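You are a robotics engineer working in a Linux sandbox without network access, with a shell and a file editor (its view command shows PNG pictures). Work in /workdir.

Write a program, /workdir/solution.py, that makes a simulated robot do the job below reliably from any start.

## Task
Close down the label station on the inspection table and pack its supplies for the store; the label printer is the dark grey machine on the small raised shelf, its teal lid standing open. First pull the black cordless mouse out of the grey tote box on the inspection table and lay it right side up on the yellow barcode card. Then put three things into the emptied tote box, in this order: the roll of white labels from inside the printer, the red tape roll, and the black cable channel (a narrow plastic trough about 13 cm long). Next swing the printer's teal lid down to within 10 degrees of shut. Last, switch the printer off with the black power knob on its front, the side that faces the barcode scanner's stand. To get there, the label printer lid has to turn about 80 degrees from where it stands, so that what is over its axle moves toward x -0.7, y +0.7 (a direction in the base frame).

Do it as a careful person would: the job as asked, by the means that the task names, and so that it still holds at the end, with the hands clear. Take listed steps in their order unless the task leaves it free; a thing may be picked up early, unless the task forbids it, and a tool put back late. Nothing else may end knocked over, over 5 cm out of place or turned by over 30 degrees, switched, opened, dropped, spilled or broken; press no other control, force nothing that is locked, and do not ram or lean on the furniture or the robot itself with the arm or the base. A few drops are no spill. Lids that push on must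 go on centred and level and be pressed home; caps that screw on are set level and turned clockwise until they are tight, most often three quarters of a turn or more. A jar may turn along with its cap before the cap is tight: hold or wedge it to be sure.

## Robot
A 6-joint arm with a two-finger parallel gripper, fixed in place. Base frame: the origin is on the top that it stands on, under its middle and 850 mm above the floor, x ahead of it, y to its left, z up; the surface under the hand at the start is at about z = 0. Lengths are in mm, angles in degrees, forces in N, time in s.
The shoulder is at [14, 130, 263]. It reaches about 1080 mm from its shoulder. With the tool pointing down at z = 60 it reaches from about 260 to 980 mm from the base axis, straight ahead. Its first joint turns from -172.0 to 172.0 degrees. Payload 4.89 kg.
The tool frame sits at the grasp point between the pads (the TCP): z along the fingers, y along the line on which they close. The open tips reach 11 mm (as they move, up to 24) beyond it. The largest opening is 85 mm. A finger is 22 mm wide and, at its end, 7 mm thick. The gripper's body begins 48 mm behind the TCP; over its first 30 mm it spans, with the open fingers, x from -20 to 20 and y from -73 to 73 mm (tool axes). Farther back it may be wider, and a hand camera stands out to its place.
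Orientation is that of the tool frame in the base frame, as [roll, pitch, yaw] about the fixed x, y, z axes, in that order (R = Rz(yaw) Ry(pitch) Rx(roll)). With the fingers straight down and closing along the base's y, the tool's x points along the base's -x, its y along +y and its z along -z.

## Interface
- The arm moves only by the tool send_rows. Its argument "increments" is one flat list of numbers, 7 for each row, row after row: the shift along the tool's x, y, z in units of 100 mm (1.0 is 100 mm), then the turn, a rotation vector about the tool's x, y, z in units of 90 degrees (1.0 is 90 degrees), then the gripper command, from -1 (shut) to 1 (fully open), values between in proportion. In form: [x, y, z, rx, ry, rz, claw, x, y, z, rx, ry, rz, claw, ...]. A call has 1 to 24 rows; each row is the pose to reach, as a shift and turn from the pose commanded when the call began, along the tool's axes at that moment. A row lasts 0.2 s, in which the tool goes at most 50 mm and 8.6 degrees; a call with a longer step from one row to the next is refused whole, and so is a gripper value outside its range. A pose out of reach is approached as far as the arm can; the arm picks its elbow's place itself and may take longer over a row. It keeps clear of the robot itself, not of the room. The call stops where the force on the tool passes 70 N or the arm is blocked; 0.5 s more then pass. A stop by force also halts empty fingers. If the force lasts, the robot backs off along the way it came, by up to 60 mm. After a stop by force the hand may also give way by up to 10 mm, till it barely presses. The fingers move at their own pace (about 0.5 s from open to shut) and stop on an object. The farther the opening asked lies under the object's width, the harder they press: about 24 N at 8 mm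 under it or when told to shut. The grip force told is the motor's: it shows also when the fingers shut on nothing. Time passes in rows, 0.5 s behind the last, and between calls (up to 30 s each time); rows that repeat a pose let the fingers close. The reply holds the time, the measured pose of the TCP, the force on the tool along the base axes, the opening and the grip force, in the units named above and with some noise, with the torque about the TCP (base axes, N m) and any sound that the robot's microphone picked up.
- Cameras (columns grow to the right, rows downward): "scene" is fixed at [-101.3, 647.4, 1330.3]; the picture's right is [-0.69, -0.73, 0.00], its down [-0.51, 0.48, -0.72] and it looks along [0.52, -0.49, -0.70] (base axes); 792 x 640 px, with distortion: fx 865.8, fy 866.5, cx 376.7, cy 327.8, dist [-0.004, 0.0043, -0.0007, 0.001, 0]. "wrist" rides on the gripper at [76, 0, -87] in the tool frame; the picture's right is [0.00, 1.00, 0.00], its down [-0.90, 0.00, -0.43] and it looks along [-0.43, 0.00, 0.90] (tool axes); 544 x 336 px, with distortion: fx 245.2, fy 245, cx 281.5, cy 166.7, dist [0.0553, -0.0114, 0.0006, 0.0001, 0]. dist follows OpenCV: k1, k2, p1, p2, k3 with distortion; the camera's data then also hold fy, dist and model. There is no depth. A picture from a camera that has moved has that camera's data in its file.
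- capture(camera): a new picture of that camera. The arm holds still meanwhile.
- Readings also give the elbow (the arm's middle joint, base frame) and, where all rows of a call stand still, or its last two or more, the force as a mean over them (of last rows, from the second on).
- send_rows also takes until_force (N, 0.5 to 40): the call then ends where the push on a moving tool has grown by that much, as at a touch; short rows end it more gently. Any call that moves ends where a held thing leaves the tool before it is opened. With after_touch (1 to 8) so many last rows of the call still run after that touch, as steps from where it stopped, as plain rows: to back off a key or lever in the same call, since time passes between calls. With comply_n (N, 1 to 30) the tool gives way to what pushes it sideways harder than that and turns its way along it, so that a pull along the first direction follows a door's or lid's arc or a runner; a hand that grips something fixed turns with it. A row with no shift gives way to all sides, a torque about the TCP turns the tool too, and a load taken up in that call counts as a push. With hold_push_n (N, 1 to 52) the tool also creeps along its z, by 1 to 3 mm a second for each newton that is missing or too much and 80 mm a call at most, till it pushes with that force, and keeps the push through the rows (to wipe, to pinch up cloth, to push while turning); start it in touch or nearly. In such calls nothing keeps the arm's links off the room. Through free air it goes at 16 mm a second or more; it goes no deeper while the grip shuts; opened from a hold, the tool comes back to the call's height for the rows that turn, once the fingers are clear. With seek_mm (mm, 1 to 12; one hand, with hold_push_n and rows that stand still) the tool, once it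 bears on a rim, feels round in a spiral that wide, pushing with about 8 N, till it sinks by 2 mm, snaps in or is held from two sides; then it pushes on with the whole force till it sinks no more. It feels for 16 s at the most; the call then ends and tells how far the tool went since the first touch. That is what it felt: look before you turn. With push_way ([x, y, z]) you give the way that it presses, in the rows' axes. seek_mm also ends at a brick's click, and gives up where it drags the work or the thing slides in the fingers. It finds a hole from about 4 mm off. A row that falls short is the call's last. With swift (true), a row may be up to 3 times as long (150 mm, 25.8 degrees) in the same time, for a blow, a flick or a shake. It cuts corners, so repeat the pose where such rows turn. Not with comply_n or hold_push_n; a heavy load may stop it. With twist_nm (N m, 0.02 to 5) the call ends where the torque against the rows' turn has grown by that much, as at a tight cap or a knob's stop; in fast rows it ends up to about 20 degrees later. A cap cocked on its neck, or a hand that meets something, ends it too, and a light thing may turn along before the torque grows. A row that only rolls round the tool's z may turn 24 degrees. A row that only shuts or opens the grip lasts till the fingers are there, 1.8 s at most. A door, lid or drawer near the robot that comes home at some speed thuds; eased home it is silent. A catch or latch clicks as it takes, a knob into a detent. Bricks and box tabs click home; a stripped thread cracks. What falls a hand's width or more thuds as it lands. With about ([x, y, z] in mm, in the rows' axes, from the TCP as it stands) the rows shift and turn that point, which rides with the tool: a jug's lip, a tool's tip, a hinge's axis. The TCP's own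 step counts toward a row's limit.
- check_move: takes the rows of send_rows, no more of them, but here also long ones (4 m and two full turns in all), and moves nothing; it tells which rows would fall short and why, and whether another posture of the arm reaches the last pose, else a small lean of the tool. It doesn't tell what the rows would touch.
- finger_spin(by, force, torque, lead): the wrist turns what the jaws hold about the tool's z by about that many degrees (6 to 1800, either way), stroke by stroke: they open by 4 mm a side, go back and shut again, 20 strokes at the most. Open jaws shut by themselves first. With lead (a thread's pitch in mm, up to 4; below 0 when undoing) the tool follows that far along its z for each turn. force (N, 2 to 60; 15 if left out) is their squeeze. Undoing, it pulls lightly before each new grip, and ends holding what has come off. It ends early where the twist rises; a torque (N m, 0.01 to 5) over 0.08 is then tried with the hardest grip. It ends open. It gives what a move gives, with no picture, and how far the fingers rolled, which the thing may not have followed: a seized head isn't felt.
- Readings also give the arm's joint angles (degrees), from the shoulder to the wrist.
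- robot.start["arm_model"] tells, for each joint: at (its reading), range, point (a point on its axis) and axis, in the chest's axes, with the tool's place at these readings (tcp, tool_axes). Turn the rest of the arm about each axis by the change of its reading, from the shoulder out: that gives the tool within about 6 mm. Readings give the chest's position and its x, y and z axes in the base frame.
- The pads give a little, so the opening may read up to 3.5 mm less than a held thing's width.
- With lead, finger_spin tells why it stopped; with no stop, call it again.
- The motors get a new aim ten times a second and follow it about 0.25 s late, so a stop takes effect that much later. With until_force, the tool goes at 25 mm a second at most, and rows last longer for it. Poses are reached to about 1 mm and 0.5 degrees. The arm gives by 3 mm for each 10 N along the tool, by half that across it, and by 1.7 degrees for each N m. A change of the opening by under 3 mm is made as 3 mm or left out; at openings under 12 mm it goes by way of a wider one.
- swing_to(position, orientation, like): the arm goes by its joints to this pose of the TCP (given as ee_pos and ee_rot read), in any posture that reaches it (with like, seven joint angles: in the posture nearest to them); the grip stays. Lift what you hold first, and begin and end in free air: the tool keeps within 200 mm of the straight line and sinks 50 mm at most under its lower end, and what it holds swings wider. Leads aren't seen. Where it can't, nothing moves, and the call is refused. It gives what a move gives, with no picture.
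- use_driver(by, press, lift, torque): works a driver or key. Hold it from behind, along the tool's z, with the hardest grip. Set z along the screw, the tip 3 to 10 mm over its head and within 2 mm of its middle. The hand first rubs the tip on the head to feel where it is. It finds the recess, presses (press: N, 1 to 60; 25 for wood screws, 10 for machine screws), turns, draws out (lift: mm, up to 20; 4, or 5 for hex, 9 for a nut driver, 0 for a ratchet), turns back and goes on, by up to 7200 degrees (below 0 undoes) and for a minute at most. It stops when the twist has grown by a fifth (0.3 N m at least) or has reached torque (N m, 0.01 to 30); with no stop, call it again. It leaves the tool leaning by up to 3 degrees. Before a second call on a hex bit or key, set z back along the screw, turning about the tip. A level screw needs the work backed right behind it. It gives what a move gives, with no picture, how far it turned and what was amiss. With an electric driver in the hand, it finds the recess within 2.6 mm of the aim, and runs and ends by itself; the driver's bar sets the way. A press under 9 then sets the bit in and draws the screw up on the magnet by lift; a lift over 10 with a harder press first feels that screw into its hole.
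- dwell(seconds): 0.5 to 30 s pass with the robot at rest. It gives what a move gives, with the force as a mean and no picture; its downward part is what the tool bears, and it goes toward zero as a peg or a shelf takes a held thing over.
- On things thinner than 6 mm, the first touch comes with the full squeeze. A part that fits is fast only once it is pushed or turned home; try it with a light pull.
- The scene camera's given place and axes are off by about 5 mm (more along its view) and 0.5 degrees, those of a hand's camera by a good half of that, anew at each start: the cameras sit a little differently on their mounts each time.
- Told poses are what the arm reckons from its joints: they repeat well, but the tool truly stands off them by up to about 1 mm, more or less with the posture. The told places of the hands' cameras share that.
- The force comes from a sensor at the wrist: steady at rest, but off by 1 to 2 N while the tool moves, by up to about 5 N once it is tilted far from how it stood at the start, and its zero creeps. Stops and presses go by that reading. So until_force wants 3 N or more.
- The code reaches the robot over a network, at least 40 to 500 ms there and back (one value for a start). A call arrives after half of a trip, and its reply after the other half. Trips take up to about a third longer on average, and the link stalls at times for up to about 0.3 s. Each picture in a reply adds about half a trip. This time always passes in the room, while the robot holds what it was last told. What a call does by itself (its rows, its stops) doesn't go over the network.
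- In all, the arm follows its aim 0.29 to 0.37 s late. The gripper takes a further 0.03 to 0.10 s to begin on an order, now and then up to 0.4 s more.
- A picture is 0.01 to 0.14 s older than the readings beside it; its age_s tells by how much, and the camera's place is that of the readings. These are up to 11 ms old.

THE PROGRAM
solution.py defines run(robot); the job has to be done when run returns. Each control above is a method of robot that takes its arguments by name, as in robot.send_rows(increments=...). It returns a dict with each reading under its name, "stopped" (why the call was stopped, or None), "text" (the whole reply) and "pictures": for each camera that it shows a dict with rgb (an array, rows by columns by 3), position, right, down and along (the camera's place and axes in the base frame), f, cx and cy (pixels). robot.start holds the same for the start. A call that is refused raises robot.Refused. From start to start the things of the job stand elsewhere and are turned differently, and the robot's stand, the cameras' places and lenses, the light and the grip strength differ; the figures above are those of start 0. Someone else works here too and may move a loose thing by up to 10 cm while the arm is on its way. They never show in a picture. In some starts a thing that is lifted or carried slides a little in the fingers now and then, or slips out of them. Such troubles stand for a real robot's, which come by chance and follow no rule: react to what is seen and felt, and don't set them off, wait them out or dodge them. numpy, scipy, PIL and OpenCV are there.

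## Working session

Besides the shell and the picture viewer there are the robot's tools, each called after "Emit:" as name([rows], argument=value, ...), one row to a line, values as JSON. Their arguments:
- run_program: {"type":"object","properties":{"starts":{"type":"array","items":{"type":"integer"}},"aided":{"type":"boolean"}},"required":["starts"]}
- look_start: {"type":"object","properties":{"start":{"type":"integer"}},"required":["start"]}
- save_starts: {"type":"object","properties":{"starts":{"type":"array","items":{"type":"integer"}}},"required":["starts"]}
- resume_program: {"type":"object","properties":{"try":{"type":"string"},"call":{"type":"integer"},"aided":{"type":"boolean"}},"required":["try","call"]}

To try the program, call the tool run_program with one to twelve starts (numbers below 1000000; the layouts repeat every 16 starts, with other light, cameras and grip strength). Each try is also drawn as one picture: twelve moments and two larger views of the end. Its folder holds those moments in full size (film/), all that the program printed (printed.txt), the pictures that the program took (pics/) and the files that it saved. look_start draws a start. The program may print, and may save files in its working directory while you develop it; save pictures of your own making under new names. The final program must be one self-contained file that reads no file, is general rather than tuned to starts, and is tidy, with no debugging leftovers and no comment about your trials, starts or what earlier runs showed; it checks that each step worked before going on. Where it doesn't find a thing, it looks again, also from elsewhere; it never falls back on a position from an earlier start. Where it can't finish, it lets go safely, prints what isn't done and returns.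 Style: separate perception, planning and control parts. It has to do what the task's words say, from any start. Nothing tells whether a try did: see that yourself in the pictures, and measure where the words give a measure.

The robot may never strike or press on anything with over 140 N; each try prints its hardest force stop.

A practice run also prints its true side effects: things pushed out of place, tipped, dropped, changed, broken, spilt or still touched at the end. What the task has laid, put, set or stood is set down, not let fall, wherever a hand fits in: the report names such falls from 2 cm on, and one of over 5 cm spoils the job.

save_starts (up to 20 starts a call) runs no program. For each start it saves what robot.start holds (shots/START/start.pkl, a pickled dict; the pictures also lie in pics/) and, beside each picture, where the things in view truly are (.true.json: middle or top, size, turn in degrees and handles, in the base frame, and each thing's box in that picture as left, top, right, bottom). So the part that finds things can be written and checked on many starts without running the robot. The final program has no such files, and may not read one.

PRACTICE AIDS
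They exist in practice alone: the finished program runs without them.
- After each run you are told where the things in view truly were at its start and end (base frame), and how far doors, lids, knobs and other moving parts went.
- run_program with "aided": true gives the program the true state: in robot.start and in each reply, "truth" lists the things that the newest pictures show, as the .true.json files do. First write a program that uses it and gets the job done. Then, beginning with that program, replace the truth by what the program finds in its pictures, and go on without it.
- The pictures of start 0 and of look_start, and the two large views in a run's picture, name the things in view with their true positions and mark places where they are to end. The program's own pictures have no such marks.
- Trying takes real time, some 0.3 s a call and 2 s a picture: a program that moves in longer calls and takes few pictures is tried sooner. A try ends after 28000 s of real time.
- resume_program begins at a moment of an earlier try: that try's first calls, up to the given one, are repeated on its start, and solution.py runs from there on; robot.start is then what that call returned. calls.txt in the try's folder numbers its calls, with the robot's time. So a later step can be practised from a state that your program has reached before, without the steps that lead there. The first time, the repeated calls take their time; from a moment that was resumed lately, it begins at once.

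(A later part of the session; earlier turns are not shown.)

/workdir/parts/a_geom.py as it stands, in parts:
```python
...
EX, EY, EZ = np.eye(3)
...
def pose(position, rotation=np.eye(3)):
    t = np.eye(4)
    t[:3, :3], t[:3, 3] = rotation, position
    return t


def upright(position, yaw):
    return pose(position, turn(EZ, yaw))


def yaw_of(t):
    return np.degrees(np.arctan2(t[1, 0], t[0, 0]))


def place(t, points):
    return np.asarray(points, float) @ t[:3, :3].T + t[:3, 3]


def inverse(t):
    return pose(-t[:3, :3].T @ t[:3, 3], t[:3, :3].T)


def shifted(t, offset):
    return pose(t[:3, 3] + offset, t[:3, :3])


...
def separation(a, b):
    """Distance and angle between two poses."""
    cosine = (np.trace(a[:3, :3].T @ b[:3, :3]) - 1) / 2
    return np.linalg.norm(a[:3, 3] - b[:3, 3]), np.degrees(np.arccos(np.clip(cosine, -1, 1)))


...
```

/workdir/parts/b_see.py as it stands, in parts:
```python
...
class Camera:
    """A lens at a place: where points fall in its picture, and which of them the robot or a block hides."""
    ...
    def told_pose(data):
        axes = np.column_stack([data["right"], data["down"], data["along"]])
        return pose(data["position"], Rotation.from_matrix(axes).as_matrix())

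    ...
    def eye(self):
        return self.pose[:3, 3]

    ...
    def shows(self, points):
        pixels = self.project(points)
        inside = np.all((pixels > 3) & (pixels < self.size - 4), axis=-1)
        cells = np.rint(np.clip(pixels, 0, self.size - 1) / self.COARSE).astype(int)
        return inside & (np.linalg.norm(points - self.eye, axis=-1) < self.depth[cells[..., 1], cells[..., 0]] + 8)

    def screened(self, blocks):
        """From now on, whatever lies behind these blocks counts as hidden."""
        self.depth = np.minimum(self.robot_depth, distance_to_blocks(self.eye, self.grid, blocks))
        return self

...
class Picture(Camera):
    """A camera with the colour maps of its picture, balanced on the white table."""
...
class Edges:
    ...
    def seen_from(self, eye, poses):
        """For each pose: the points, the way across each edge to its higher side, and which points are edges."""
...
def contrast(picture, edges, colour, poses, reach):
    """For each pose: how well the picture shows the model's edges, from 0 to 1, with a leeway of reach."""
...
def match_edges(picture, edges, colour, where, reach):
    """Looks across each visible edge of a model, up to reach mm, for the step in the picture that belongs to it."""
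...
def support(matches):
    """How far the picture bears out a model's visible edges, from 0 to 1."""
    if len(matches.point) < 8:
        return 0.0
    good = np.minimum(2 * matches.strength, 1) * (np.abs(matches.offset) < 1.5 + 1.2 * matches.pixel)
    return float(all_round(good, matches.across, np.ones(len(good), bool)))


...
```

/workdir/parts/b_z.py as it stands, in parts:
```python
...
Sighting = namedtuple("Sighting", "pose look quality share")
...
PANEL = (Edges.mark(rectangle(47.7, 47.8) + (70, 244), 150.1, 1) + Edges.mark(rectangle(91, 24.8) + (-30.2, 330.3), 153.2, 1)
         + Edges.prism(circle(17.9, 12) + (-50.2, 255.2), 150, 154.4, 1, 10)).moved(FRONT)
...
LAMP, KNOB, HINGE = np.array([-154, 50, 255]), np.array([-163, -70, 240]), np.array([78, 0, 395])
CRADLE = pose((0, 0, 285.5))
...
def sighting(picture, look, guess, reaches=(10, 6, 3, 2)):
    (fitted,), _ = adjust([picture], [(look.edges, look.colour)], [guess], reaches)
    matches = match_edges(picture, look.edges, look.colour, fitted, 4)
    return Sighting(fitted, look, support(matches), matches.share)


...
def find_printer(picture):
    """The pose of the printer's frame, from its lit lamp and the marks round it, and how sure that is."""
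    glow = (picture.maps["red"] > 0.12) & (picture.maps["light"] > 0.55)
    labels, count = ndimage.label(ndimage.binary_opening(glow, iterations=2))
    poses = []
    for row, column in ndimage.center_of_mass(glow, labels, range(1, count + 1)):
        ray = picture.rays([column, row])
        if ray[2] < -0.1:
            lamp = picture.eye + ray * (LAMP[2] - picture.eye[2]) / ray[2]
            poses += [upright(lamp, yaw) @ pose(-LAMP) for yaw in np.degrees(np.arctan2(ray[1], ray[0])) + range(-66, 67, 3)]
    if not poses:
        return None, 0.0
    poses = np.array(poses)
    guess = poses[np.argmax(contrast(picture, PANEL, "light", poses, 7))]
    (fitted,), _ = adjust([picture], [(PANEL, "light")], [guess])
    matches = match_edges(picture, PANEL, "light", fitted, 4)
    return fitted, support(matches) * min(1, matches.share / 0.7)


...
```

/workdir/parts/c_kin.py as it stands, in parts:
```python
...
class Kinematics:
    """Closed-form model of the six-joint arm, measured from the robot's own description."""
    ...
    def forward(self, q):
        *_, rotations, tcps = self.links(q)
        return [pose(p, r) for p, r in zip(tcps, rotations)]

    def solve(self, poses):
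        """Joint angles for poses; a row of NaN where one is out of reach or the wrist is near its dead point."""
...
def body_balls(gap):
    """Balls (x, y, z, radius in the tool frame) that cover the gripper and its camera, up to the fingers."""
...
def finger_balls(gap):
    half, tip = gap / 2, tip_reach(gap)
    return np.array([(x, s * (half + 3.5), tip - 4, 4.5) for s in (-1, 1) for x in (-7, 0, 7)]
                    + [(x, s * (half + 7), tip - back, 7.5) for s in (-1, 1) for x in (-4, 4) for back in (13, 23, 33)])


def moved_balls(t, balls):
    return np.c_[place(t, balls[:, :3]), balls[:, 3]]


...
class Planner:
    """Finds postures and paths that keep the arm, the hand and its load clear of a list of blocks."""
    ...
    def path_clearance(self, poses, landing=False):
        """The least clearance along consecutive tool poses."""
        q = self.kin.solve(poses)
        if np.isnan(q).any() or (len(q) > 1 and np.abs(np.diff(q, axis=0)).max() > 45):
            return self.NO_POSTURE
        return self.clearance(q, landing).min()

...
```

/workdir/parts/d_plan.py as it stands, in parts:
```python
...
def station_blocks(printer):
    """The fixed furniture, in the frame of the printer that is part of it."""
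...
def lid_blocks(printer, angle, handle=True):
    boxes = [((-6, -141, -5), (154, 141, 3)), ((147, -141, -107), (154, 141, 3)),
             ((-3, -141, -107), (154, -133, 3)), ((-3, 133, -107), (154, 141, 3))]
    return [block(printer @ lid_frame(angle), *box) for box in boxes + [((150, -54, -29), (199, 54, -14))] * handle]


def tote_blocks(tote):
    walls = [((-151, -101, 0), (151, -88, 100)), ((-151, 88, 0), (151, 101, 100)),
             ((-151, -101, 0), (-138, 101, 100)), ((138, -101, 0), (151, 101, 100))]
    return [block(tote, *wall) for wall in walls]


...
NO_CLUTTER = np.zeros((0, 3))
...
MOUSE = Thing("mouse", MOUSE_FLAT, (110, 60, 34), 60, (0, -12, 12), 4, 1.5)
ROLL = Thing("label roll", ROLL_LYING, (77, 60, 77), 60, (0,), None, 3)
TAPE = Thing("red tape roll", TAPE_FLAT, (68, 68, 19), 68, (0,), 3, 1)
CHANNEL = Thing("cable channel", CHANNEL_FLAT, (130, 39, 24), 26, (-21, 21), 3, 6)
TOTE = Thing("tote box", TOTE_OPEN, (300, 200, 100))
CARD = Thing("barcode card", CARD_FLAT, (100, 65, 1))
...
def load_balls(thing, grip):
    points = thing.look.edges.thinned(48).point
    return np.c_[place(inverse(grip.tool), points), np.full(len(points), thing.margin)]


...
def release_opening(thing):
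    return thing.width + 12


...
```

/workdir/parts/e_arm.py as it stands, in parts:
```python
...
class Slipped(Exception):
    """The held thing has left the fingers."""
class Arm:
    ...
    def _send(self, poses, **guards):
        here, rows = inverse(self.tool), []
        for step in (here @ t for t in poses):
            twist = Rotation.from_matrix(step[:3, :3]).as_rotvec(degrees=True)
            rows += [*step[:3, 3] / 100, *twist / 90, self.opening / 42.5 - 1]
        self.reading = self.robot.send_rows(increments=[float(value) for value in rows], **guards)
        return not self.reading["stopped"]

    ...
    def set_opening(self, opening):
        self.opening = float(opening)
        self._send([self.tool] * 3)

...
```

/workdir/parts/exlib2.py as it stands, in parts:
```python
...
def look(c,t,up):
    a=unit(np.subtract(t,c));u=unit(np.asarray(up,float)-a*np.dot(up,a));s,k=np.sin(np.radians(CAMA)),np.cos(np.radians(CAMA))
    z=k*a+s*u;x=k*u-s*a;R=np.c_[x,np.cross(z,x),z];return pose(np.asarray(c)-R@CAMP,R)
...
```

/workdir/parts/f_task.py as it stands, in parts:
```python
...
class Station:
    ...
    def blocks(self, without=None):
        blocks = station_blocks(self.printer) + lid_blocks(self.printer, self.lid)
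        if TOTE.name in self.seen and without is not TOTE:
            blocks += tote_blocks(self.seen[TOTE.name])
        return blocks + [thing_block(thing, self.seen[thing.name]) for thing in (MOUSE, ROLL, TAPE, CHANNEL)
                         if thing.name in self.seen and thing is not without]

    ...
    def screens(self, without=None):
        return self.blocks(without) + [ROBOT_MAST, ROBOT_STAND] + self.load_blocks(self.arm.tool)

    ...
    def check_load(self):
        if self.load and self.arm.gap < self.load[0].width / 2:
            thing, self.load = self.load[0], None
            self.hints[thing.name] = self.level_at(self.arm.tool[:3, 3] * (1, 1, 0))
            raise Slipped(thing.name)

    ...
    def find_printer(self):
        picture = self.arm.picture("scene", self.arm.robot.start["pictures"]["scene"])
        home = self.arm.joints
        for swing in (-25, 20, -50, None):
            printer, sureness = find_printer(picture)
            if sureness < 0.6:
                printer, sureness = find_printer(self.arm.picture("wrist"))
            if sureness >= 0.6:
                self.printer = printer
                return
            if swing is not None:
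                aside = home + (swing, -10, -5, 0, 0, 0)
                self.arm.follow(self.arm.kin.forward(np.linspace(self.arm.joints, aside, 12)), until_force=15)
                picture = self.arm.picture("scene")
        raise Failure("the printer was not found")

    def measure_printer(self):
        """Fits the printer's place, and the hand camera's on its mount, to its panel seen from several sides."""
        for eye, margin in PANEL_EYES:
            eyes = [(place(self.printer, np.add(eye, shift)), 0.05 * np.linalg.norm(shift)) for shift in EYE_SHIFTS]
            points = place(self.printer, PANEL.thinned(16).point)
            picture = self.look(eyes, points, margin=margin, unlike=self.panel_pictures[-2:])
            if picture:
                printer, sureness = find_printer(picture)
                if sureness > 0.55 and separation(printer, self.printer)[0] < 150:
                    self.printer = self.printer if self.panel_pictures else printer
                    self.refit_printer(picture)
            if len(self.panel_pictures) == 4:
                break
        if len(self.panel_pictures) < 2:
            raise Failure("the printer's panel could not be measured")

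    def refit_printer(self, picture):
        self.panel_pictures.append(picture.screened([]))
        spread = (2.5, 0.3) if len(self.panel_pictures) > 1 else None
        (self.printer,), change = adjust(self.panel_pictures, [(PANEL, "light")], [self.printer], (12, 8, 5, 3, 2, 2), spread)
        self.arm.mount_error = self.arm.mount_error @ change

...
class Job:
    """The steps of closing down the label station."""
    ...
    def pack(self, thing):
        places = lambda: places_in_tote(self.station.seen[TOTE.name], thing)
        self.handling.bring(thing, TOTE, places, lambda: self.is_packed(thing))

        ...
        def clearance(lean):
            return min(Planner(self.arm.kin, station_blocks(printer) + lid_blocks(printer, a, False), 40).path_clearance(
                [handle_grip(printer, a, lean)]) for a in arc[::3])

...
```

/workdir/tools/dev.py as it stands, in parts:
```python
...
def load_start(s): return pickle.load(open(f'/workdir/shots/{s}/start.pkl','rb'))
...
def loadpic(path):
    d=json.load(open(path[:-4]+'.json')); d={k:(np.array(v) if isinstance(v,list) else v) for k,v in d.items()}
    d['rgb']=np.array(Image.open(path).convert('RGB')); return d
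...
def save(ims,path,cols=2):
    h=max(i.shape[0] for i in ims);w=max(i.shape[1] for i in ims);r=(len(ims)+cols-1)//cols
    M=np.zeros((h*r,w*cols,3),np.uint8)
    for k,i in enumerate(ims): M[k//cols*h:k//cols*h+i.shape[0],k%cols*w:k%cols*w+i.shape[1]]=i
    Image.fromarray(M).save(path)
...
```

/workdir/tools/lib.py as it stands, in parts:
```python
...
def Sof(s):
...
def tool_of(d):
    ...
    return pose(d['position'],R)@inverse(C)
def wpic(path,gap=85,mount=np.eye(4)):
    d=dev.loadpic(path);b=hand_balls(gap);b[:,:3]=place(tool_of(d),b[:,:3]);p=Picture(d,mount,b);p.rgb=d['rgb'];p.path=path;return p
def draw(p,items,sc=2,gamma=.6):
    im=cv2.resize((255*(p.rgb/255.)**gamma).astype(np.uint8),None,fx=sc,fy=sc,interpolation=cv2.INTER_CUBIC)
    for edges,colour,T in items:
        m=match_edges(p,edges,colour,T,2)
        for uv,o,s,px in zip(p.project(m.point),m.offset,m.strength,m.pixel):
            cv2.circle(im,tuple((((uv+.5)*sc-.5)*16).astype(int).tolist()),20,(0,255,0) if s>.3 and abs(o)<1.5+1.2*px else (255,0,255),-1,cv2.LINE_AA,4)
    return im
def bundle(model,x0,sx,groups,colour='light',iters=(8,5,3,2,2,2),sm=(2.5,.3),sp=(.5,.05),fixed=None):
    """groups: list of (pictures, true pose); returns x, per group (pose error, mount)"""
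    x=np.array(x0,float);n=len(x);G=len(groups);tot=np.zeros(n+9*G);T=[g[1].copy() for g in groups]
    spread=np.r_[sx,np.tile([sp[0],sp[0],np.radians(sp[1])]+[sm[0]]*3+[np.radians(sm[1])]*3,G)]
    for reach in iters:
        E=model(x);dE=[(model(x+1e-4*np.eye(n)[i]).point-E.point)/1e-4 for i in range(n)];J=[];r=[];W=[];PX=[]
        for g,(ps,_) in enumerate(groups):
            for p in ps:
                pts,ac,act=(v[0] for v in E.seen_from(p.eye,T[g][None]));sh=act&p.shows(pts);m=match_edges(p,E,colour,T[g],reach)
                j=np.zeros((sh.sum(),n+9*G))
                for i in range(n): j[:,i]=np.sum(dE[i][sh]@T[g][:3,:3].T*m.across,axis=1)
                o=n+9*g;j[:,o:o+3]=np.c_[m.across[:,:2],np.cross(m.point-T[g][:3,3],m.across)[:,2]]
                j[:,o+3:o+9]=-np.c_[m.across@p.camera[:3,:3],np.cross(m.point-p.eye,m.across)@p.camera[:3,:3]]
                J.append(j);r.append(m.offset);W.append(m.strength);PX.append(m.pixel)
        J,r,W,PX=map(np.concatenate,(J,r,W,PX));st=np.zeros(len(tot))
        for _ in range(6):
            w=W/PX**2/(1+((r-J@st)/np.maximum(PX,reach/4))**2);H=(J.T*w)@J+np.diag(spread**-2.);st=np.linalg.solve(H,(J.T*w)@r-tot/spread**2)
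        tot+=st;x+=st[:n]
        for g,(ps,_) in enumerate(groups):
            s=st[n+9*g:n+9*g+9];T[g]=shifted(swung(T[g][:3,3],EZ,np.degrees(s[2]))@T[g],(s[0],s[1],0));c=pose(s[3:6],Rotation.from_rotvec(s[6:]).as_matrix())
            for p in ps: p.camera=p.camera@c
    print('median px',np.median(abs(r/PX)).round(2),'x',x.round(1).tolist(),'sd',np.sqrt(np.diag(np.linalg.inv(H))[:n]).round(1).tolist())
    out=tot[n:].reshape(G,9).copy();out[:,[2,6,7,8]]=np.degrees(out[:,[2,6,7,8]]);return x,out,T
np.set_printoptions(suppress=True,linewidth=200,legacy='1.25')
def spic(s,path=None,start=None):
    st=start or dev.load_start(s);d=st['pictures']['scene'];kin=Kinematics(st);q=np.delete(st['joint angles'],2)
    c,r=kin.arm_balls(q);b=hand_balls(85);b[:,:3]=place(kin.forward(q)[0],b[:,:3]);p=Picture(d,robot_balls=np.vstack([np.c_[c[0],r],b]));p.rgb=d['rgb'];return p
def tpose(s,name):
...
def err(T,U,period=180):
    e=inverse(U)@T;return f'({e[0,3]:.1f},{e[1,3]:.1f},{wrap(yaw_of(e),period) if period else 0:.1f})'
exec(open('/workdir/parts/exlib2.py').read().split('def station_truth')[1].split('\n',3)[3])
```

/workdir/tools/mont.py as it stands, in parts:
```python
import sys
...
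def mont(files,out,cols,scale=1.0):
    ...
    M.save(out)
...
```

```bash
cd /workdir; cut -c1-260 runs/006_start32/log.txt | head -75
```

```text
[0] picture scene eye (262.2,645.5,954.2|-152,t53) 0.0s
[0] find_printer (902.4,46.8,0.0|-45,t0) 0.95 0.0s
[0] picture scene eye (-876.2,-24.5,954.2|-107,t53) 0.0s
[0] sightings tote box (-260.8,-285.3,0.0|-0,t0)0.69/1.0 (-263.1,-269.2,0.0|176,t0)0.52/0.9 (-429.4,-284.9,0.0|-0,t0)0.48/0.7 1.0s
[0] sightings barcode card (-82.5,-548.9,0.0|9,t0)1.00/1.0 (-82.0,-545.6,0.0|15,t0)0.78/1.0 (-81.0,-536.1,0.0|168,t0)0.45/1.0 0.3s
[0] sightings red tape roll  0.1s
[0] sightings cable channel (-128.7,-741.3,0.0|34,t0)0.65/1.0 (-279.1,-280.0,0.0|87,t0)0.61/1.0 (-287.7,-935.5,0.0|81,t0)0.61/1.0 0.5s
[1] _send t=5 n=13  (-301.7,-173.4,427.4|-180,t48) err=0.8 F=[-1.6, 0.9, -2.0] gap=85.2   0.0s
[2] picture wrist eye (-400.2,-230.0,449.9|112,t66) 0.0s
[2] find_printer (8.1,-2.5,0.0|0,t0) 0.99 0.0s
[2] refit_printer base [906.39, 39.31] -44.46 mount [0. 0. 0.] [0. 0. 0.] 0.0s
[3] _send t=9 n=15  (-243.9,-56.4,330.0|113,t65) err=0.7 F=[-2.4, 0.0, -1.9] gap=85.2   0.0s
[4] picture wrist eye (-339.7,-31.1,390.6|-9,t59) 0.0s
[4] find_printer (1.2,-11.8,0.0|-3,t0) 0.43 0.0s
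[5] _send t=15 n=24  (-257.0,-91.1,306.6|-69,t77) err=0.7 F=[-1.8, 0.9, -2.4] gap=85.2   0.0s
[6] _send t=18 n=10  (-265.2,-107.9,303.2|-54,t81) err=0.3 F=[-1.2, 1.0, -2.9] gap=85.2   0.0s
[7] picture wrist eye (-290.9,-219.7,319.9|-130,t81) 0.0s
[7] find_printer (-4.1,-0.5,0.0|0,t0) 0.90 0.0s
[7] refit_printer base [905.11, 40.52] -44.74 mount [ 0.4 -1.4  5.8] [ 0.01  0.04 -0.  ] 0.0s
[8] _send t=22 n=14  (-284.0,-81.8,302.2|-46,t88) err=1.2 F=[-2.3, -0.6, -3.2] gap=85.2   0.0s
[9] picture wrist eye (-345.5,-130.9,379.4|-61,t63) 0.0s
[9] find_printer (1.6,-2.4,0.0|0,t0) 0.99 0.0s
[9] refit_printer base [903.93, 39.0] -44.98 mount [ 0.6 -2.1  7. ] [-0.16 -0.14  0.22] 0.0s
[10] _send t=27 n=24  (-253.3,-62.6,381.8|-112,t55) err=0.6 F=[-2.0, 0.0, -2.6] gap=85.2   0.0s
[11] _send t=30 n=10  (-276.8,-95.8,402.3|175,t44) err=0.7 F=[-1.1, 0.7, -2.0] gap=85.2   0.0s
[12] picture wrist eye (-379.9,-129.1,419.6|103,t65) 0.0s
[12] find_printer (0.4,-0.1,0.0|-0,t0) 0.96 0.0s
[12] refit_printer base [903.83, 38.59] -45.18 mount [ 0.5 -2.4  6.8] [-0.23 -0.14  0.31] 0.0s
[13] _send t=34 n=15  (-243.0,-317.4,317.6|122,t22) err=0.4 F=[0.0, 0.4, -0.5] gap=85.2   0.0s
[14] picture wrist eye (-264.6,-282.8,419.5|32,t4) 0.0s
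[14] sightings tote box (-259.5,-287.3,0.0|0,t0)0.82/1.0 (-259.5,-299.1,0.0|-180,t0)0.51/1.0 (-272.0,-299.1,0.0|0,t0)0.45/1.0 0.8s
[14] sightings barcode card (-83.0,-548.2,0.0|9,t0)1.00/0.5 (-83.2,-545.2,0.0|14,t0)0.79/0.5 (-83.4,-540.4,0.0|174,t0)0.46/0.5 0.1s
[14] sightings red tape roll (-47.2,-382.3,0.0|-2,t0)1.00/0.7 (-47.2,-382.3,0.0|-1,t0)1.00/0.7 (4.5,-378.2,0.0|-5,t0)0.16/0.5 0.0s
[14] sightings cable channel (134.5,-127.0,0.0|165,t0)0.94/0.3 (-243.6,-317.0,4.0|75,t0)0.35/0.9 (-283.0,-222.6,4.0|146,t0)0.34/0.8 0.3s
[14] sightings mouse (-260.2,-287.3,4.0|90,t0)1.00/1.0 (-259.8,-342.6,4.0|91,t0)0.58/0.7 (-260.4,-246.4,4.0|90,t0)0.57/0.8 0.3s
[15] _send t=39 n=11  (-74.1,-588.6,227.6|103,t22) err=0.4 F=[0.0, 1.3, -1.0] gap=85.2   0.0s
[16] picture wrist eye (-83.5,-549.5,329.7|12,t4) 0.0s
[16] sightings barcode card (-82.2,-549.2,0.0|9,t0)1.00/1.0 (-79.9,-536.2,0.0|167,t0)0.33/1.0 (-112.0,-554.0,0.0|-171,t0)0.31/1.0 0.2s
[16] sightings cable channel (-124.2,-748.1,0.0|42,t0)0.48/0.9 (203.1,-470.5,0.0|44,t0)0.46/0.7 (-44.9,-685.5,0.0|35,t0)0.44/1.0 0.1s
[17] _send t=41 n=3  (-74.1,-588.5,227.6|102,t22) err=0.1 F=[-0.4, 1.9, -1.2] gap=81.9   0.0s
[17] plan_pick mouse tilt 10 cost 2.9 (-260.2,-289.0,27.7|90,t10) 1.6s
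[18] _send t=46 n=12  (-261.6,-290.2,161.5|90,t10) err=2.1 F=[-0.2, -0.1, -0.1] gap=81.9   0.0s
[19] picture wrist eye (-261.7,-229.1,252.7|0,t16) 0.0s
[19] still_there tote box True q=(0.46, np.float64(0.72), array([2., 0.])) 0.0s
[19] sightings mouse (-260.0,-286.8,4.0|90,t0)1.00/1.0 (-260.3,-248.9,4.0|90,t0)0.47/0.8 (-260.0,-349.0,4.0|90,t0)0.45/0.7 0.4s
[19] clutter 0 0.0s
[19] plan_pick mouse tilt 10 cost 1.7 (-260.0,-288.6,27.7|90,t10) 1.6s
[20] _send t=49 n=3  (-259.7,-288.6,162.8|90,t10) err=0.4 F=[-0.5, 0.6, -0.8] gap=81.9   0.0s
[21] _send t=55 n=24 {'until_force': 8} (-260.8,-288.3,27.9|90,t10) err=0.8 F=[-0.3, 0.1, -0.3] gap=81.9   0.0s
[22] _send t=57 n=3  (-260.7,-288.3,28.2|90,t10) err=0.3 F=[-0.1, 0.2, 3.4] gap=60.0   0.0s
[23] _send t=60 n=8  (-259.7,-288.5,63.7|90,t10) err=2.3 F=[-1.3, 0.1, 4.7] gap=0.0 stopped in row 8: the held thing left the tool; the commanded pose is now the measured one  0.0s
[24] _send t=61 n=7  (-253.0,-303.0,129.6|87,t15) err=102.4 F=[-0.6, -0.2, -0.5] gap=0.0 stopped in row 2: the held thing left the tool; the commanded pose is now the measured one  0.0s
[25] _send t=62 n=5  (-265.8,-329.0,227.4|83,t22) err=0.6 F=[-0.7, 0.9, -1.3] gap=0.0   0.0s
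[26] picture wrist eye (-260.4,-288.7,329.5|-8,t4) 0.0s
[26] sightings mouse (-261.9,-286.4,4.0|91,t0)1.00/0.9 (-262.8,-244.9,4.0|91,t0)0.59/0.8 (-260.9,-341.0,4.0|91,t0)0.71/0.6 0.3s
[26] sightings cable channel (-114.1,-262.4,0.0|100,t0)0.66/0.4 (-404.9,-258.6,0.0|81,t0)0.66/0.4 (-116.6,-316.6,0.0|81,t0)0.53/0.4 0.2s
[27] _send t=65 n=3  (-265.8,-328.9,227.3|83,t22) err=0.1 F=[-0.7, 1.1, -1.2] gap=81.9   0.0s
[27] plan_pick mouse tilt 10 cost 2.0 (-261.8,-288.2,27.7|91,t10) 1.5s
[28] _send t=69 n=5  (-261.6,-287.9,163.0|91,t10) err=0.5 F=[-0.5, -0.1, 0.2] gap=81.9   0.0s
[29] picture wrist eye (-262.5,-227.8,255.1|1,t16) 0.0s
[29] still_there tote box False q=(0.42, np.float64(0.73), array([2.2, 0. ])) 0.0s
[30] _send t=71 n=7  (-279.0,-323.5,318.3|62,t22) err=0.6 F=[-1.1, -0.1, -0.6] gap=81.9   0.0s
[31] picture wrist eye (-260.1,-287.9,420.2|-28,t4) 0.0s
[31] sightings tote box (-259.9,-287.5,0.0|0,t0)0.81/1.0 (-271.8,-287.6,0.0|0,t0)0.60/0.9 (-262.9,-279.7,0.0|176,t0)0.47/0.9 0.9s
[31] sightings cable channel (40.6,-627.6,0.0|17,t0)0.69/0.5 (-18.9,-646.4,0.0|13,t0)0.63/0.4 (0.8,-640.6,0.0|17,t0)0.58/0.4 0.3s
[32] _send t=74 n=3  (-278.9,-323.4,318.2|62,t22) err=0.1 F=[-0.9, -0.4, -0.7] gap=81.9   0.0s
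[32] plan_pick mouse tilt 10 cost 2.2 (-261.8,-288.2,27.7|91,t10) 1.6s
[33] _send t=78 n=7  (-261.3,-289.2,162.6|91,t10) err=1.2 F=[-1.0, 0.3, -0.7] gap=81.9   0.0s
[34] picture wrist eye (-262.6,-228.6,254.3|1,t16) 0.0s
[34] still_there tote box False q=(0.39, np.float64(0.75), array([2.3, 0. ])) 0.0s
[35] _send t=80 n=7  (-278.9,-323.5,317.3|62,t22) err=0.7 F=[-0.2, -0.2, -0.8] gap=81.9   0.0s
[36] picture wrist eye (-259.9,-287.9,419.4|-28,t4) 0.0s
[36] sightings tote box (-259.9,-287.7,0.0|0,t0)0.79/1.0 (-263.0,-279.4,0.0|176,t0)0.47/0.9 (-265.6,-296.8,0.0|175,t0)0.42/0.9 0.9s
[36] sightings cable channel (40.7,-620.8,0.0|36,t0)0.63/0.5 (6.3,-639.0,0.0|17,t0)0.62/0.4 (-21.9,-648.3,0.0|19,t0)0.56/0.4 0.3s
[37] _send t=84 n=5  (-281.4,-321.9,232.6|62,t22) err=1.1 F=[-1.5, -0.2, -0.2] gap=81.9   0.0s
```

```bash
cd /workdir; ls runs/006_start32/pics | grep png | tr '\n' ' '; head -30 runs/006_start32/calls.txt | tail -12; python - <<'E'
s=open('/workdir/tools/lib.py').read()
a=s.index('def wpic');b=s.index('def draw')
s=s[:a]+'''def wpic(path,gap=85,mount=np.eye(4)):
    d=dev.loadpic(path);b=moved_balls(tool_of(d),np.vstack([body_balls(gap),finger_balls(gap)]));p=Picture(d,Camera.told_pose(d)@mount,b);p.rgb=d['rgb'];p.path=path;return p
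'''+s[b:]
s=s.replace("p.camera","p.pose").replace("b=hand_balls(85);b[:,:3]=place(kin.forward(q)[0],b[:,:3]);p=Picture(d,robot_balls=np.vstack([np.c_[c[0],r],b]))","b=moved_balls(kin.forward(q)[0],body_balls(85));p=Picture(d,Camera.told_pose(d),np.vstack([np.c_[c[0],r],b]))")
s=s[:s.index("exec(open('/workdir/parts/exlib2.py')")]+s[s.index("def spic"):][:0]
s+='''
def RP(run,n,gap=85,mount=np.eye(4),cam='wrist'): return wpic(f'/workdir/runs/{run}/pics/{n:03d}_{cam}.png',gap,mount)
def mount_of(run):
    import re
    l=[x for x in open(f'/workdir/runs/{run}/log.txt') if 'refit_printer' in x][:4][-1];v=[float(x) for x in re.findall(r'-?\\d+\\.\\d*',l.split('base')[1])]
    return upright((v[0],v[1],0),v[2]),pose(v[3:6],Rotation.from_rotvec(v[6:9],degrees=True).as_matrix())
'''
open('/workdir/tools/lib.py','w').write(s)
E
grep -n "^def " tools/lib.py; cat > /tmp/t.py <<'E'
import sys;sys.path.insert(0,'/workdir/tools')
from lib import *
run='006_start32';S,M=mount_of(run);print(Sof(0)[:2,3]);ims=[]
for n in(4,14,19,29):
    p=RP(run,n,82,M)
    if n==4: ims.append(draw(p,[(PANEL,'light',S)],1))
    else:
        s=sighting(p,TOTE.look,Sof(0)@pose((-260,-285,0)));print(err(s.pose,Sof(0)@pose((-260,-285,0))),s.quality);ims.append(draw(p,[(TOTE.look.edges,'light',s.pose)],1,1))
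dev.save(ims,'view/a.png',2)
E
python /tmp/t.py
```

```text
000_scene.png 000_wrist.png 003_wrist.png 005_wrist.png 009_wrist.png 012_wrist.png 016_wrist.png 019_wrist.png 021_wrist.png 026_wrist.png 035_wrist.png 039_wrist.png 041_wrist.png 045_wrist.png 048_wrist.png 050_wrist.png 054_wrist.png 057_wrist.png 061_wrist.png 063_wrist.png 066_wrist.png 069_wrist.png 072_wrist.png 076_wrist.png 078_wrist.png 080_wrist.png 084_wrist.png 086_wrist.png 090_wrist.png 092_wrist.png 095_wrist.png 098_wrist.png 101_wrist.png 103_wrist.png 19 45.6 s capture
20 48.9 s send_rows
21 55.3 s send_rows
22 56.8 s send_rows
23 59.6 s send_rows
24 60.8 s send_rows
25 62.5 s send_rows
26 62.7 s capture
27 65.3 s send_rows
28 68.6 s send_rows
29 68.7 s capture
30 71.1 s send_rows
4:def Sof(s):
6:def tool_of(d):
11:def wpic(path,gap=85,mount=np.eye(4)):
13:def draw(p,items,sc=2,gamma=.6):
20:def bundle(model,x0,sx,groups,colour='light',iters=(8,5,3,2,2,2),sm=(2.5,.3),sp=(.5,.05),fixed=None):
44:def spic(s,path=None,start=None):
47:def tpose(s,name):
57:def err(T,U,period=180):
60:def RP(run,n,gap=85,mount=np.eye(4),cam='wrist'): return wpic(f'/workdir/runs/{run}/pics/{n:03d}_{cam}.png',gap,mount)
61:def mount_of(run):
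[901.69558967  38.81586399]Traceback (most recent call last):
  File "/tmp/t.py", line 5, in <module>
    p=RP(run,n,82,M)
  File "/workdir/tools/lib.py", line 60, in RP
    def RP(run,n,gap=85,mount=np.eye(4),cam='wrist'): return wpic(f'/workdir/runs/{run}/pics/{n:03d}_{cam}.png',gap,mount)
                                                             ~~~~^^^^^^^^^^^^^^^^^^^^^^^^^^^^^^^^^^^^^^^^^^^^^^^^^^^^^^^^^
  File "/workdir/tools/lib.py", line 12, in wpic
    d=dev.loadpic(path);b=moved_balls(tool_of(d),np.vstack([body_balls(gap),finger_balls(gap)]));p=Picture(d,Camera.told_pose(d)@mount,b);p.rgb=d['rgb'];p.path=path;return p
  File "/workdir/tools/dev.py", line 16, in loadpic
    d=json.load(open(path[:-4]+'.json')); d={k:(np.array(v) if isinstance(v,list) else v) for k,v in d.items()}
                ~~~~^^^^^^^^^^^^^^^^^^^
FileNotFoundError: [Errno 2] No such file or directory: '/workdir/runs/006_start32/pics/004_wrist.json'
```

View /workdir/view/a.png

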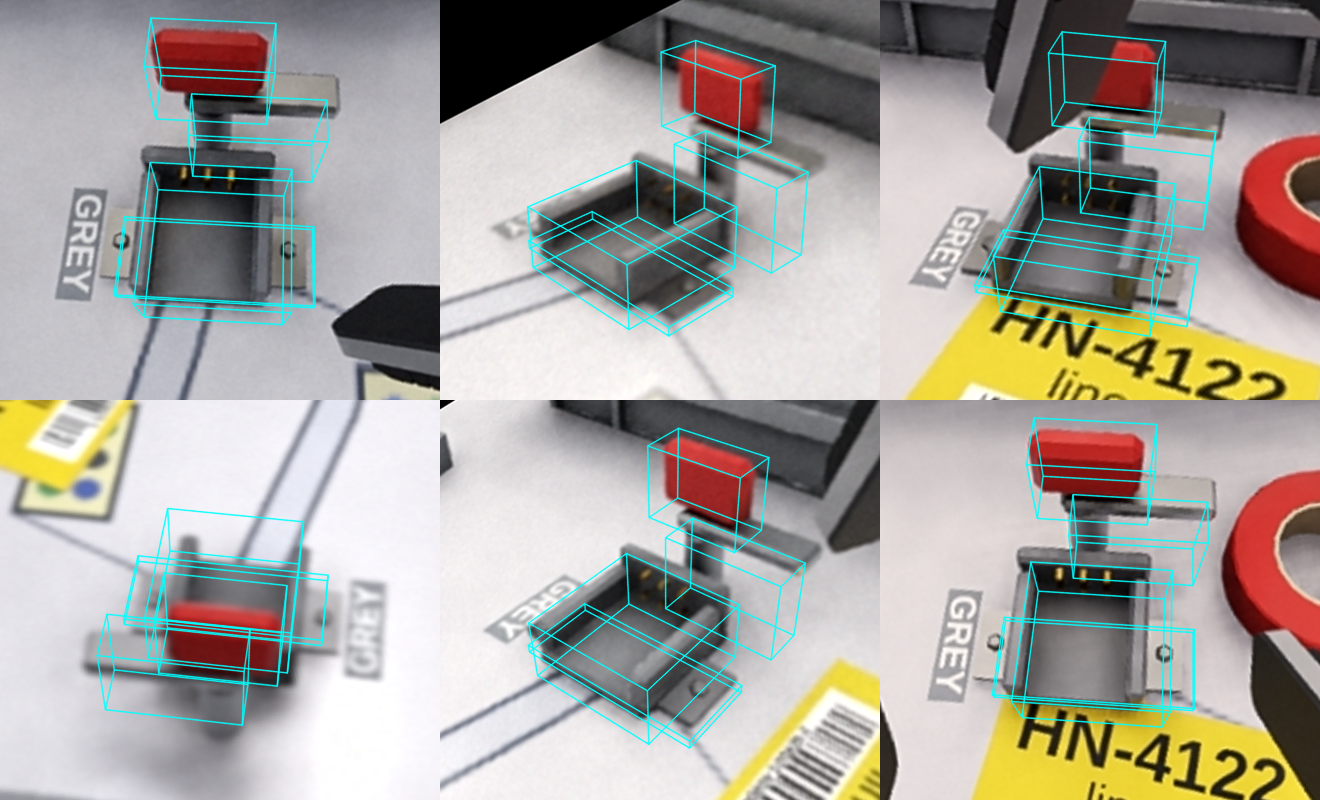

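```bash
cd /workdir; python - <<'E'
s=open('/workdir/tools/lib.py').read()
a=s.index('def RP');b=s.index('def mount_of')
s=s[:a]+'''def picfile(run,n):
    calls=[int(l.split()[0]) for l in open(f'/workdir/runs/{run}/calls.txt') if 'capture' in l and l.split()[0].isdigit()]
    files=[f for f in sorted(glob.glob(f'/workdir/runs/{run}/pics/*.png')) if '/000_' not in f]
    return files[len(files)-len(calls)+calls.index(n)]
def RP(run,n,gap=85,mount=np.eye(4)): return wpic(picfile(run,n),gap,mount)
'''+s[b:]
open('/workdir/tools/lib.py','w').write(s)
E
cat > tools/pics.py <<'E'
import sys;sys.path.insert(0,'/workdir/tools')
from lib import picfile
from mont import mont
mont([picfile(sys.argv[1],int(n)) for n in sys.argv[4:]],'/workdir/view/a.png',int(sys.argv[2]),float(sys.argv[3]))
E
python /tmp/t.py
```

```text
[901.69558967  38.81586399]
(1.5,-0.2,-0.0) 0.8040242770422807
(3.2,-0.8,-0.1) 0.38965799668255974
(3.3,-0.8,-0.1) 0.41960314933935605
```

View /workdir/view/a.png

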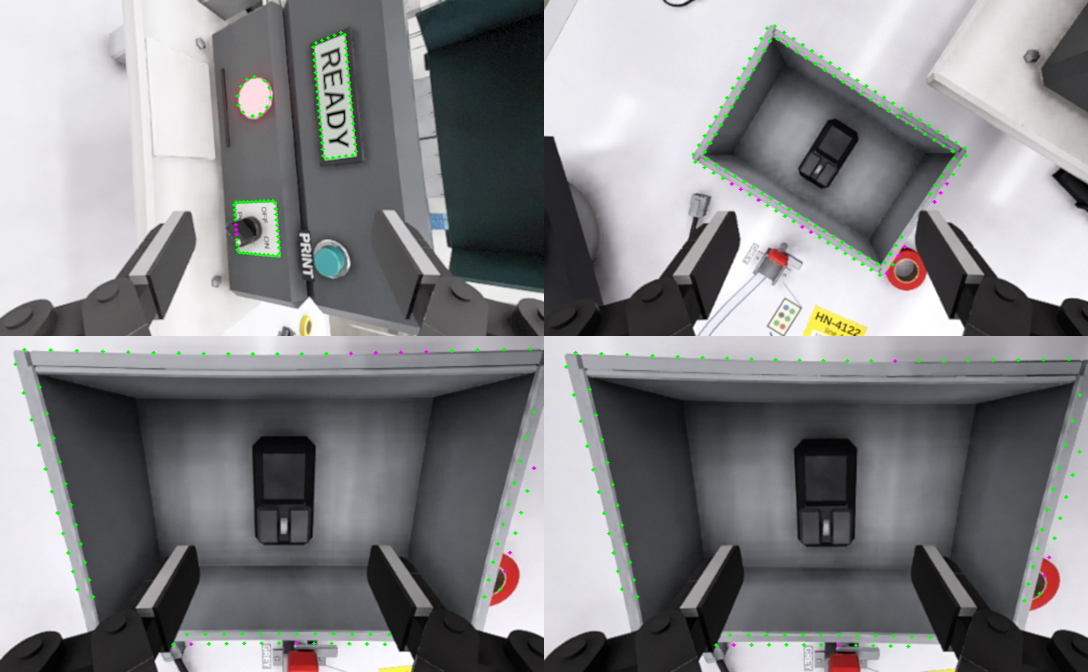

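```bash
cd /workdir; python - <<'E'
def sub(f,a,b):
    s=open(f).read();assert a in s,a;open(f,'w').write(s.replace(a,b))
sub('parts/b_see.py','''    good = np.minimum(2 * matches.strength, 1) * (np.abs(matches.offset) < 1.5 + 1.2 * matches.pixel)
''','''    leeway = 1.3 + 1.2 * matches.pixel + 0.008 * np.linalg.norm(np.ptp(matches.point, axis=0))
    good = np.minimum(2.5 * matches.strength, 1) * (np.abs(matches.offset) < leeway)
''')
sub('parts/b_z.py',"look.colour, fitted, 4)","look.colour, fitted, 4 if look.core < 100 else 6)")
sub('parts/b_z.py','''    matches = match_edges(picture, PANEL, "light", fitted, 4)
    return fitted, support(matches) * min(1, matches.share / 0.7)
''','''    return fitted, contrast(picture, PANEL, "light", fitted[None], 6)[0]
''')
sub('parts/f_task.py','''            if picture:
                printer, sureness = find_printer(picture)
                if sureness > 0.55 and separation(printer, self.printer)[0] < 150:
                    self.printer = self.printer if self.panel_pictures else printer
                    self.refit_printer(picture)
            if len(self.panel_pictures) == 4:
                break
        if len(self.panel_pictures) < 2:
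''','''            if picture and not self.panel_pictures:
                printer, sureness = find_printer(picture)
                self.printer = printer if sureness > 0.5 else self.printer
            if picture:
                self.refit_printer(picture)
            if len(self.panel_pictures) == 4:
                break
        if sum(support(match_edges(p, PANEL, "light", self.printer, 4)) > 0.7 for p in self.panel_pictures) < 2:
''')
sub('parts/f_task.py',"if sureness < 0.6:","if sureness < 0.5:");sub('parts/f_task.py',"if sureness >= 0.6:","if sureness >= 0.5:")
sub('parts/f_task.py',"            raise Slipped(thing.name)","            self.arm.set_opening(release_opening(thing))\n            raise Slipped(thing.name)")
sub('parts/e_arm.py','''        self.opening = float(opening)
        self._send([self.tool] * 3)''','''        if opening != self.opening:
            self.opening = float(opening)
            self._send([self.tool] * 3)''')
E
cat > tools/dry.py <<'E'
import sys,time;sys.path.insert(0,'/workdir/tools')
import lib
from lib import *
G=lib.__dict__
class Fake:
    class Refused(Exception): pass
    def __init__(s,n,move=None):
        s.start=dev.load_start(n);s.kin=Kinematics(s.start);s.r=dict(s.start);s.S=Sof(n);s.n=0;s.t=0
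        s.at={MOUSE.name:tpose(n,'cordless mouse'),CARD.name:tpose(n,'route card'),TAPE.name:tpose(n,'tape roll'),CHANNEL.name:tpose(n,'cable channel'),TOTE.name:s.S@pose((-260,-285,0)),ROLL.name:s.S@CRADLE}
        if move: move(s)
        s.T=pose(s.r['ee_pos'],Rotation.from_euler('xyz',s.r['ee_rot'],degrees=True).as_matrix());s.held=None;s.lid=85;s.knob=45;s.out=[];s.least={}
    def send_rows(s,increments,until_force=None):
        T0=s.T;R=np.reshape(increments,(-1,7));s.n+=1;s.t+=.2*len(R)+.8;stop=None;st=s.job.station;Q=[]
        for r in R:
            T=T0@pose(r[:3]*100,Rotation.from_rotvec(r[3:6]*np.pi/2).as_matrix());d,a=separation(s.T,T);assert d<50 and a<8.6,(d,a)
            if s.held and until_force==5 and T[2,3]<s.rest: stop='touch';break
            if until_force==15 and s.r['finger_gap']==0 and place(inverse(s.S),T[:3,3])[2]<416: stop='touch';s.lid=0;break
            s.T=T;q=s.kin.solve(T)[0]
            if np.isnan(q).any(): s.out.append('UNREACH');continue
            Q.append(q)
        g=(R[-1,6]+1)*42.5;p=place(inverse(s.S),s.T[:3,3])
        if g<1 and not s.held:
            near=[t for t in(MOUSE,ROLL,TAPE,CHANNEL) if np.linalg.norm(s.at[t.name][:3,3]+t.size[2]/2*EZ-s.T[:3,3])<45]
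            if near: s.held=near[0]
        if g>1 and s.held: s.at[s.held.name]=None;s.pending=s.held;s.held=None
        if s.held: g=s.held.width
        elif g<1 and np.linalg.norm(p-KNOB)<45: g=8.5;s.knob=-45
        if 19<g<21: s.lid=25
        s.r=dict(s.r,ee_pos=s.T[:3,3],ee_rot=Rotation.from_matrix(s.T[:3,:3]).as_euler('xyz',degrees=True),finger_gap=g,stopped=stop)
        if Q:
            s.r['joint angles']=np.insert(Q[-1],2,0)
            if st.printer is not None:
                c=Planner(s.kin,station_blocks(s.S)+tote_blocks(s.at[TOTE.name])+(lid_blocks(s.S,85) if s.step in('survey','mouse','roll','tape','channel') else []),g).clearance(np.array(Q),True).min();s.least[s.step]=min(s.least.get(s.step,99),round(c))
        return s.r
    def capture(s,camera):
        s.n+=1;d=dict(s.start['pictures'][camera])
        if camera=='wrist': C=s.T@s.job.arm.told_mount;d.update(position=C[:3,3],right=C[:3,0],down=C[:3,1],along=C[:3,2])
        return dict(s.r,pictures={camera:d})
def dry(n,move=None,verbose=True):
    F=Fake(n,move);job=F.job=Job(F);st=job.station
    G['find_printer']=lambda p:(F.S,1);G['find_lid_angle']=lambda p,S:(F.lid,1);G['find_knob_angle']=lambda p,S:(F.knob,1);G['lamp_is_lit']=lambda p,S:F.knob>0
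    G['support']=lambda m:1;G['find_clutter']=lambda *a:NO_CLUTTER
    st.refit_printer=lambda p:st.panel_pictures.append(p) if F.step=='survey' else None
    def sight(p,look,T,*a):
        P,_,act=(v[0] for v in look.edges.seen_from(p.eye,T[None]));return Sighting(T,look,1,(p.shows(P)&act).sum()/act.sum())
    G['sighting']=sight
    def sightings(p,th,near=None):
        if F.at[th.name] is None: F.at[th.name]=st.seen[th.name]
        return [sight(p.screened(st.screens(th)),th.look,F.at[th.name])]
    st.sightings=sightings
    H=job.handling;pp=H.plan_pick;lf=H.landings_for;mv=st.move
    def plan(th,*a):
        r=pp(th,*a);F.pick=f'{th.name[:5]} t{r[0].tilt} c{r[1].cost:.0f}';return r
    H.plan_pick=plan
    def move(poses,*a,**k):
        if k.get('until_force')==5:
            F.rest=poses[0][2,3]+27;T=shifted(poses[0],28*EZ);tg=F.at[CARD.name if F.held is MOUSE else TOTE.name]
            e=inverse(tg)@T@inverse(st.load[1].tool);c=Planner(F.kin,st.blocks(),release_opening(F.held),load_balls(*st.load) if F.held is not ROLL else np.zeros((0,4))).path_clearance([T],True)
            F.out.append(f"{F.pick if F.held is not ROLL else 'roll'}>({e[0,3]:.0f},{e[1,3]:.0f},{yaw_of(e):.0f})c{c:.0f}")
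        return mv(poses,*a,**k)
    st.move=move;t0=time.time()
    try:
        for F.step,f in(('survey',job.survey),('mouse',job.lay_mouse_on_card),('roll',lambda:job.pack(ROLL)),('tape',lambda:job.pack(TAPE)),('channel',lambda:job.pack(CHANNEL)),('lid',job.shut_lid),('knob',job.switch_off),('end',job.withdraw)): f()
    except Failure as e: F.out.append(f'FAIL {F.step} {e}')
    print(n,' | '.join(F.out),list(F.least.values()),F.n,round(F.t),f'{time.time()-t0:.0f}s',flush=True)
if __name__=='__main__':
    for n in sys.argv[1:]: dry(int(n))
E
export OMP_NUM_THREADS=1 OPENBLAS_NUM_THREADS=1; (timeout 550 python tools/dry.py 0 1 2 3 4 5 6 7 > /tmp/d1.txt 2>&1 &  timeout 550 python tools/dry.py 8 9 10 11 12 13 14 15 > /tmp/d2.txt 2>&1; wait); cat /tmp/d1.txt /tmp/d2.txt | cut -c1-330
```

```text
0 mouse t10 c2>(0,-0,180)c19 | roll>(84,0,-0)c19 | red t t10 c1>(-84,-10,90)c14 | FAIL channel the hand has no room to take the cable channel [24, 14, 5, 15, 58] 84 216 27s
1 mouse t10 c2>(0,-0,-0)c19 | roll>(84,0,0)c19 | red t t10 c1>(-84,-10,0)c14 | FAIL channel the tote box was not found [31, 14, 5, 15, 15] 119 293 48s
2 mouse t10 c2>(7,-10,135)c7 | roll>(84,0,0)c19 | red t t20 c3>(-78,-10,90)c14 | FAIL channel the tote box was not found [27, 7, 5, 14, 15] 116 290 57s
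3 mouse t10 c2>(-0,0,180)c19 | roll>(84,0,-0)c19 | red t t-20 c4>(-78,-30,90)c12 | FAIL channel the tote box was not found [31, 14, 5, 12, 15] 121 307 40s
4 mouse t10 c2>(-0,0,180)c19 | roll>(84,0,-0)c19 | red t t10 c2>(-84,-10,90)c14 | FAIL channel the tote box was not found [22, 14, 5, 14, 14] 123 311 44s
5 mouse t10 c2>(-0,-0,180)c19 | roll>(84,0,-0)c19 | red t t10 c1>(-84,-10,90)c14 | FAIL channel the tote box was not found [30, 14, 5, 14, 14] 131 343 42s
6 mouse t10 c2>(0,5,-0)c14 | roll>(84,0,-0)c19 | red t t-20 c4>(-84,10,60)c15 | FAIL channel the tote box was not found [28, 14, 5, 15, 15] 118 309 28s
7 mouse t10 c2>(0,-0,-0)c19 | roll>(84,0,0)c19 | red t t10 c1>(-84,-10,90)c14 | FAIL channel the tote box was not found [18, 14, 5, 14, 14] 122 328 43s
8 mouse t10 c2>(7,-5,30)c9 | roll>(84,0,-0)c19 | red t t10 c1>(-84,-10,90)c14 | FAIL channel there is no room to set the cable channel down [25, 9, 5, 15, 5] 99 257 31s
9 mouse t10 c2>(14,-5,150)c10 | roll>(84,0,0)c19 | red t t10 c1>(-72,0,90)c15 | FAIL channel the tote box was not found [32, 10, 5, 15, 15] 115 290 57s
10 mouse t10 c2>(-0,-0,180)c19 | roll>(84,0,-0)c19 | red t t10 c1>(-84,-10,120)c14 | FAIL channel the tote box was not found [31, 14, 5, 15, 14] 117 298 58s
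11 mouse t10 c2>(21,-15,180)c9 | roll>(84,0,0)c19 | red t t10 c2>(-84,10,-0)c14 | FAIL channel the tote box was not found [26, 11, 5, 14, 14] 120 311 52s
12 mouse t10 c2>(-0,-0,0)c19 | roll>(84,0,-0)c19 | red t t-10 c1>(-84,10,180)c15 | FAIL channel the tote box was not found [22, 14, 5, 15, 14] 118 303 46s
13 mouse t10 c2>(-0,-0,-0)c19 | roll>(84,0,-0)c19 | red t t-20 c4>(-84,10,60)c15 | FAIL channel there is no room to set the cable channel down [23, 14, 5, 15, 10] 95 260 24s
14 mouse t10 c2>(0,0,180)c19 | roll>(84,0,-0)c19 | red t t-20 c4>(-84,10,60)c15 | cable t10 c7>(-6,-10,60)c10 [24, 14, 5, 15, 15, 10, 13, 27] 134 359 44s
15 mouse t10 c2>(0,-0,0)c19 | roll>(84,0,-0)c19 | red t t10 c1>(-84,-10,90)c14 | FAIL channel the tote box was not found [22, 14, 5, 15, 14] 129 323 49s
```

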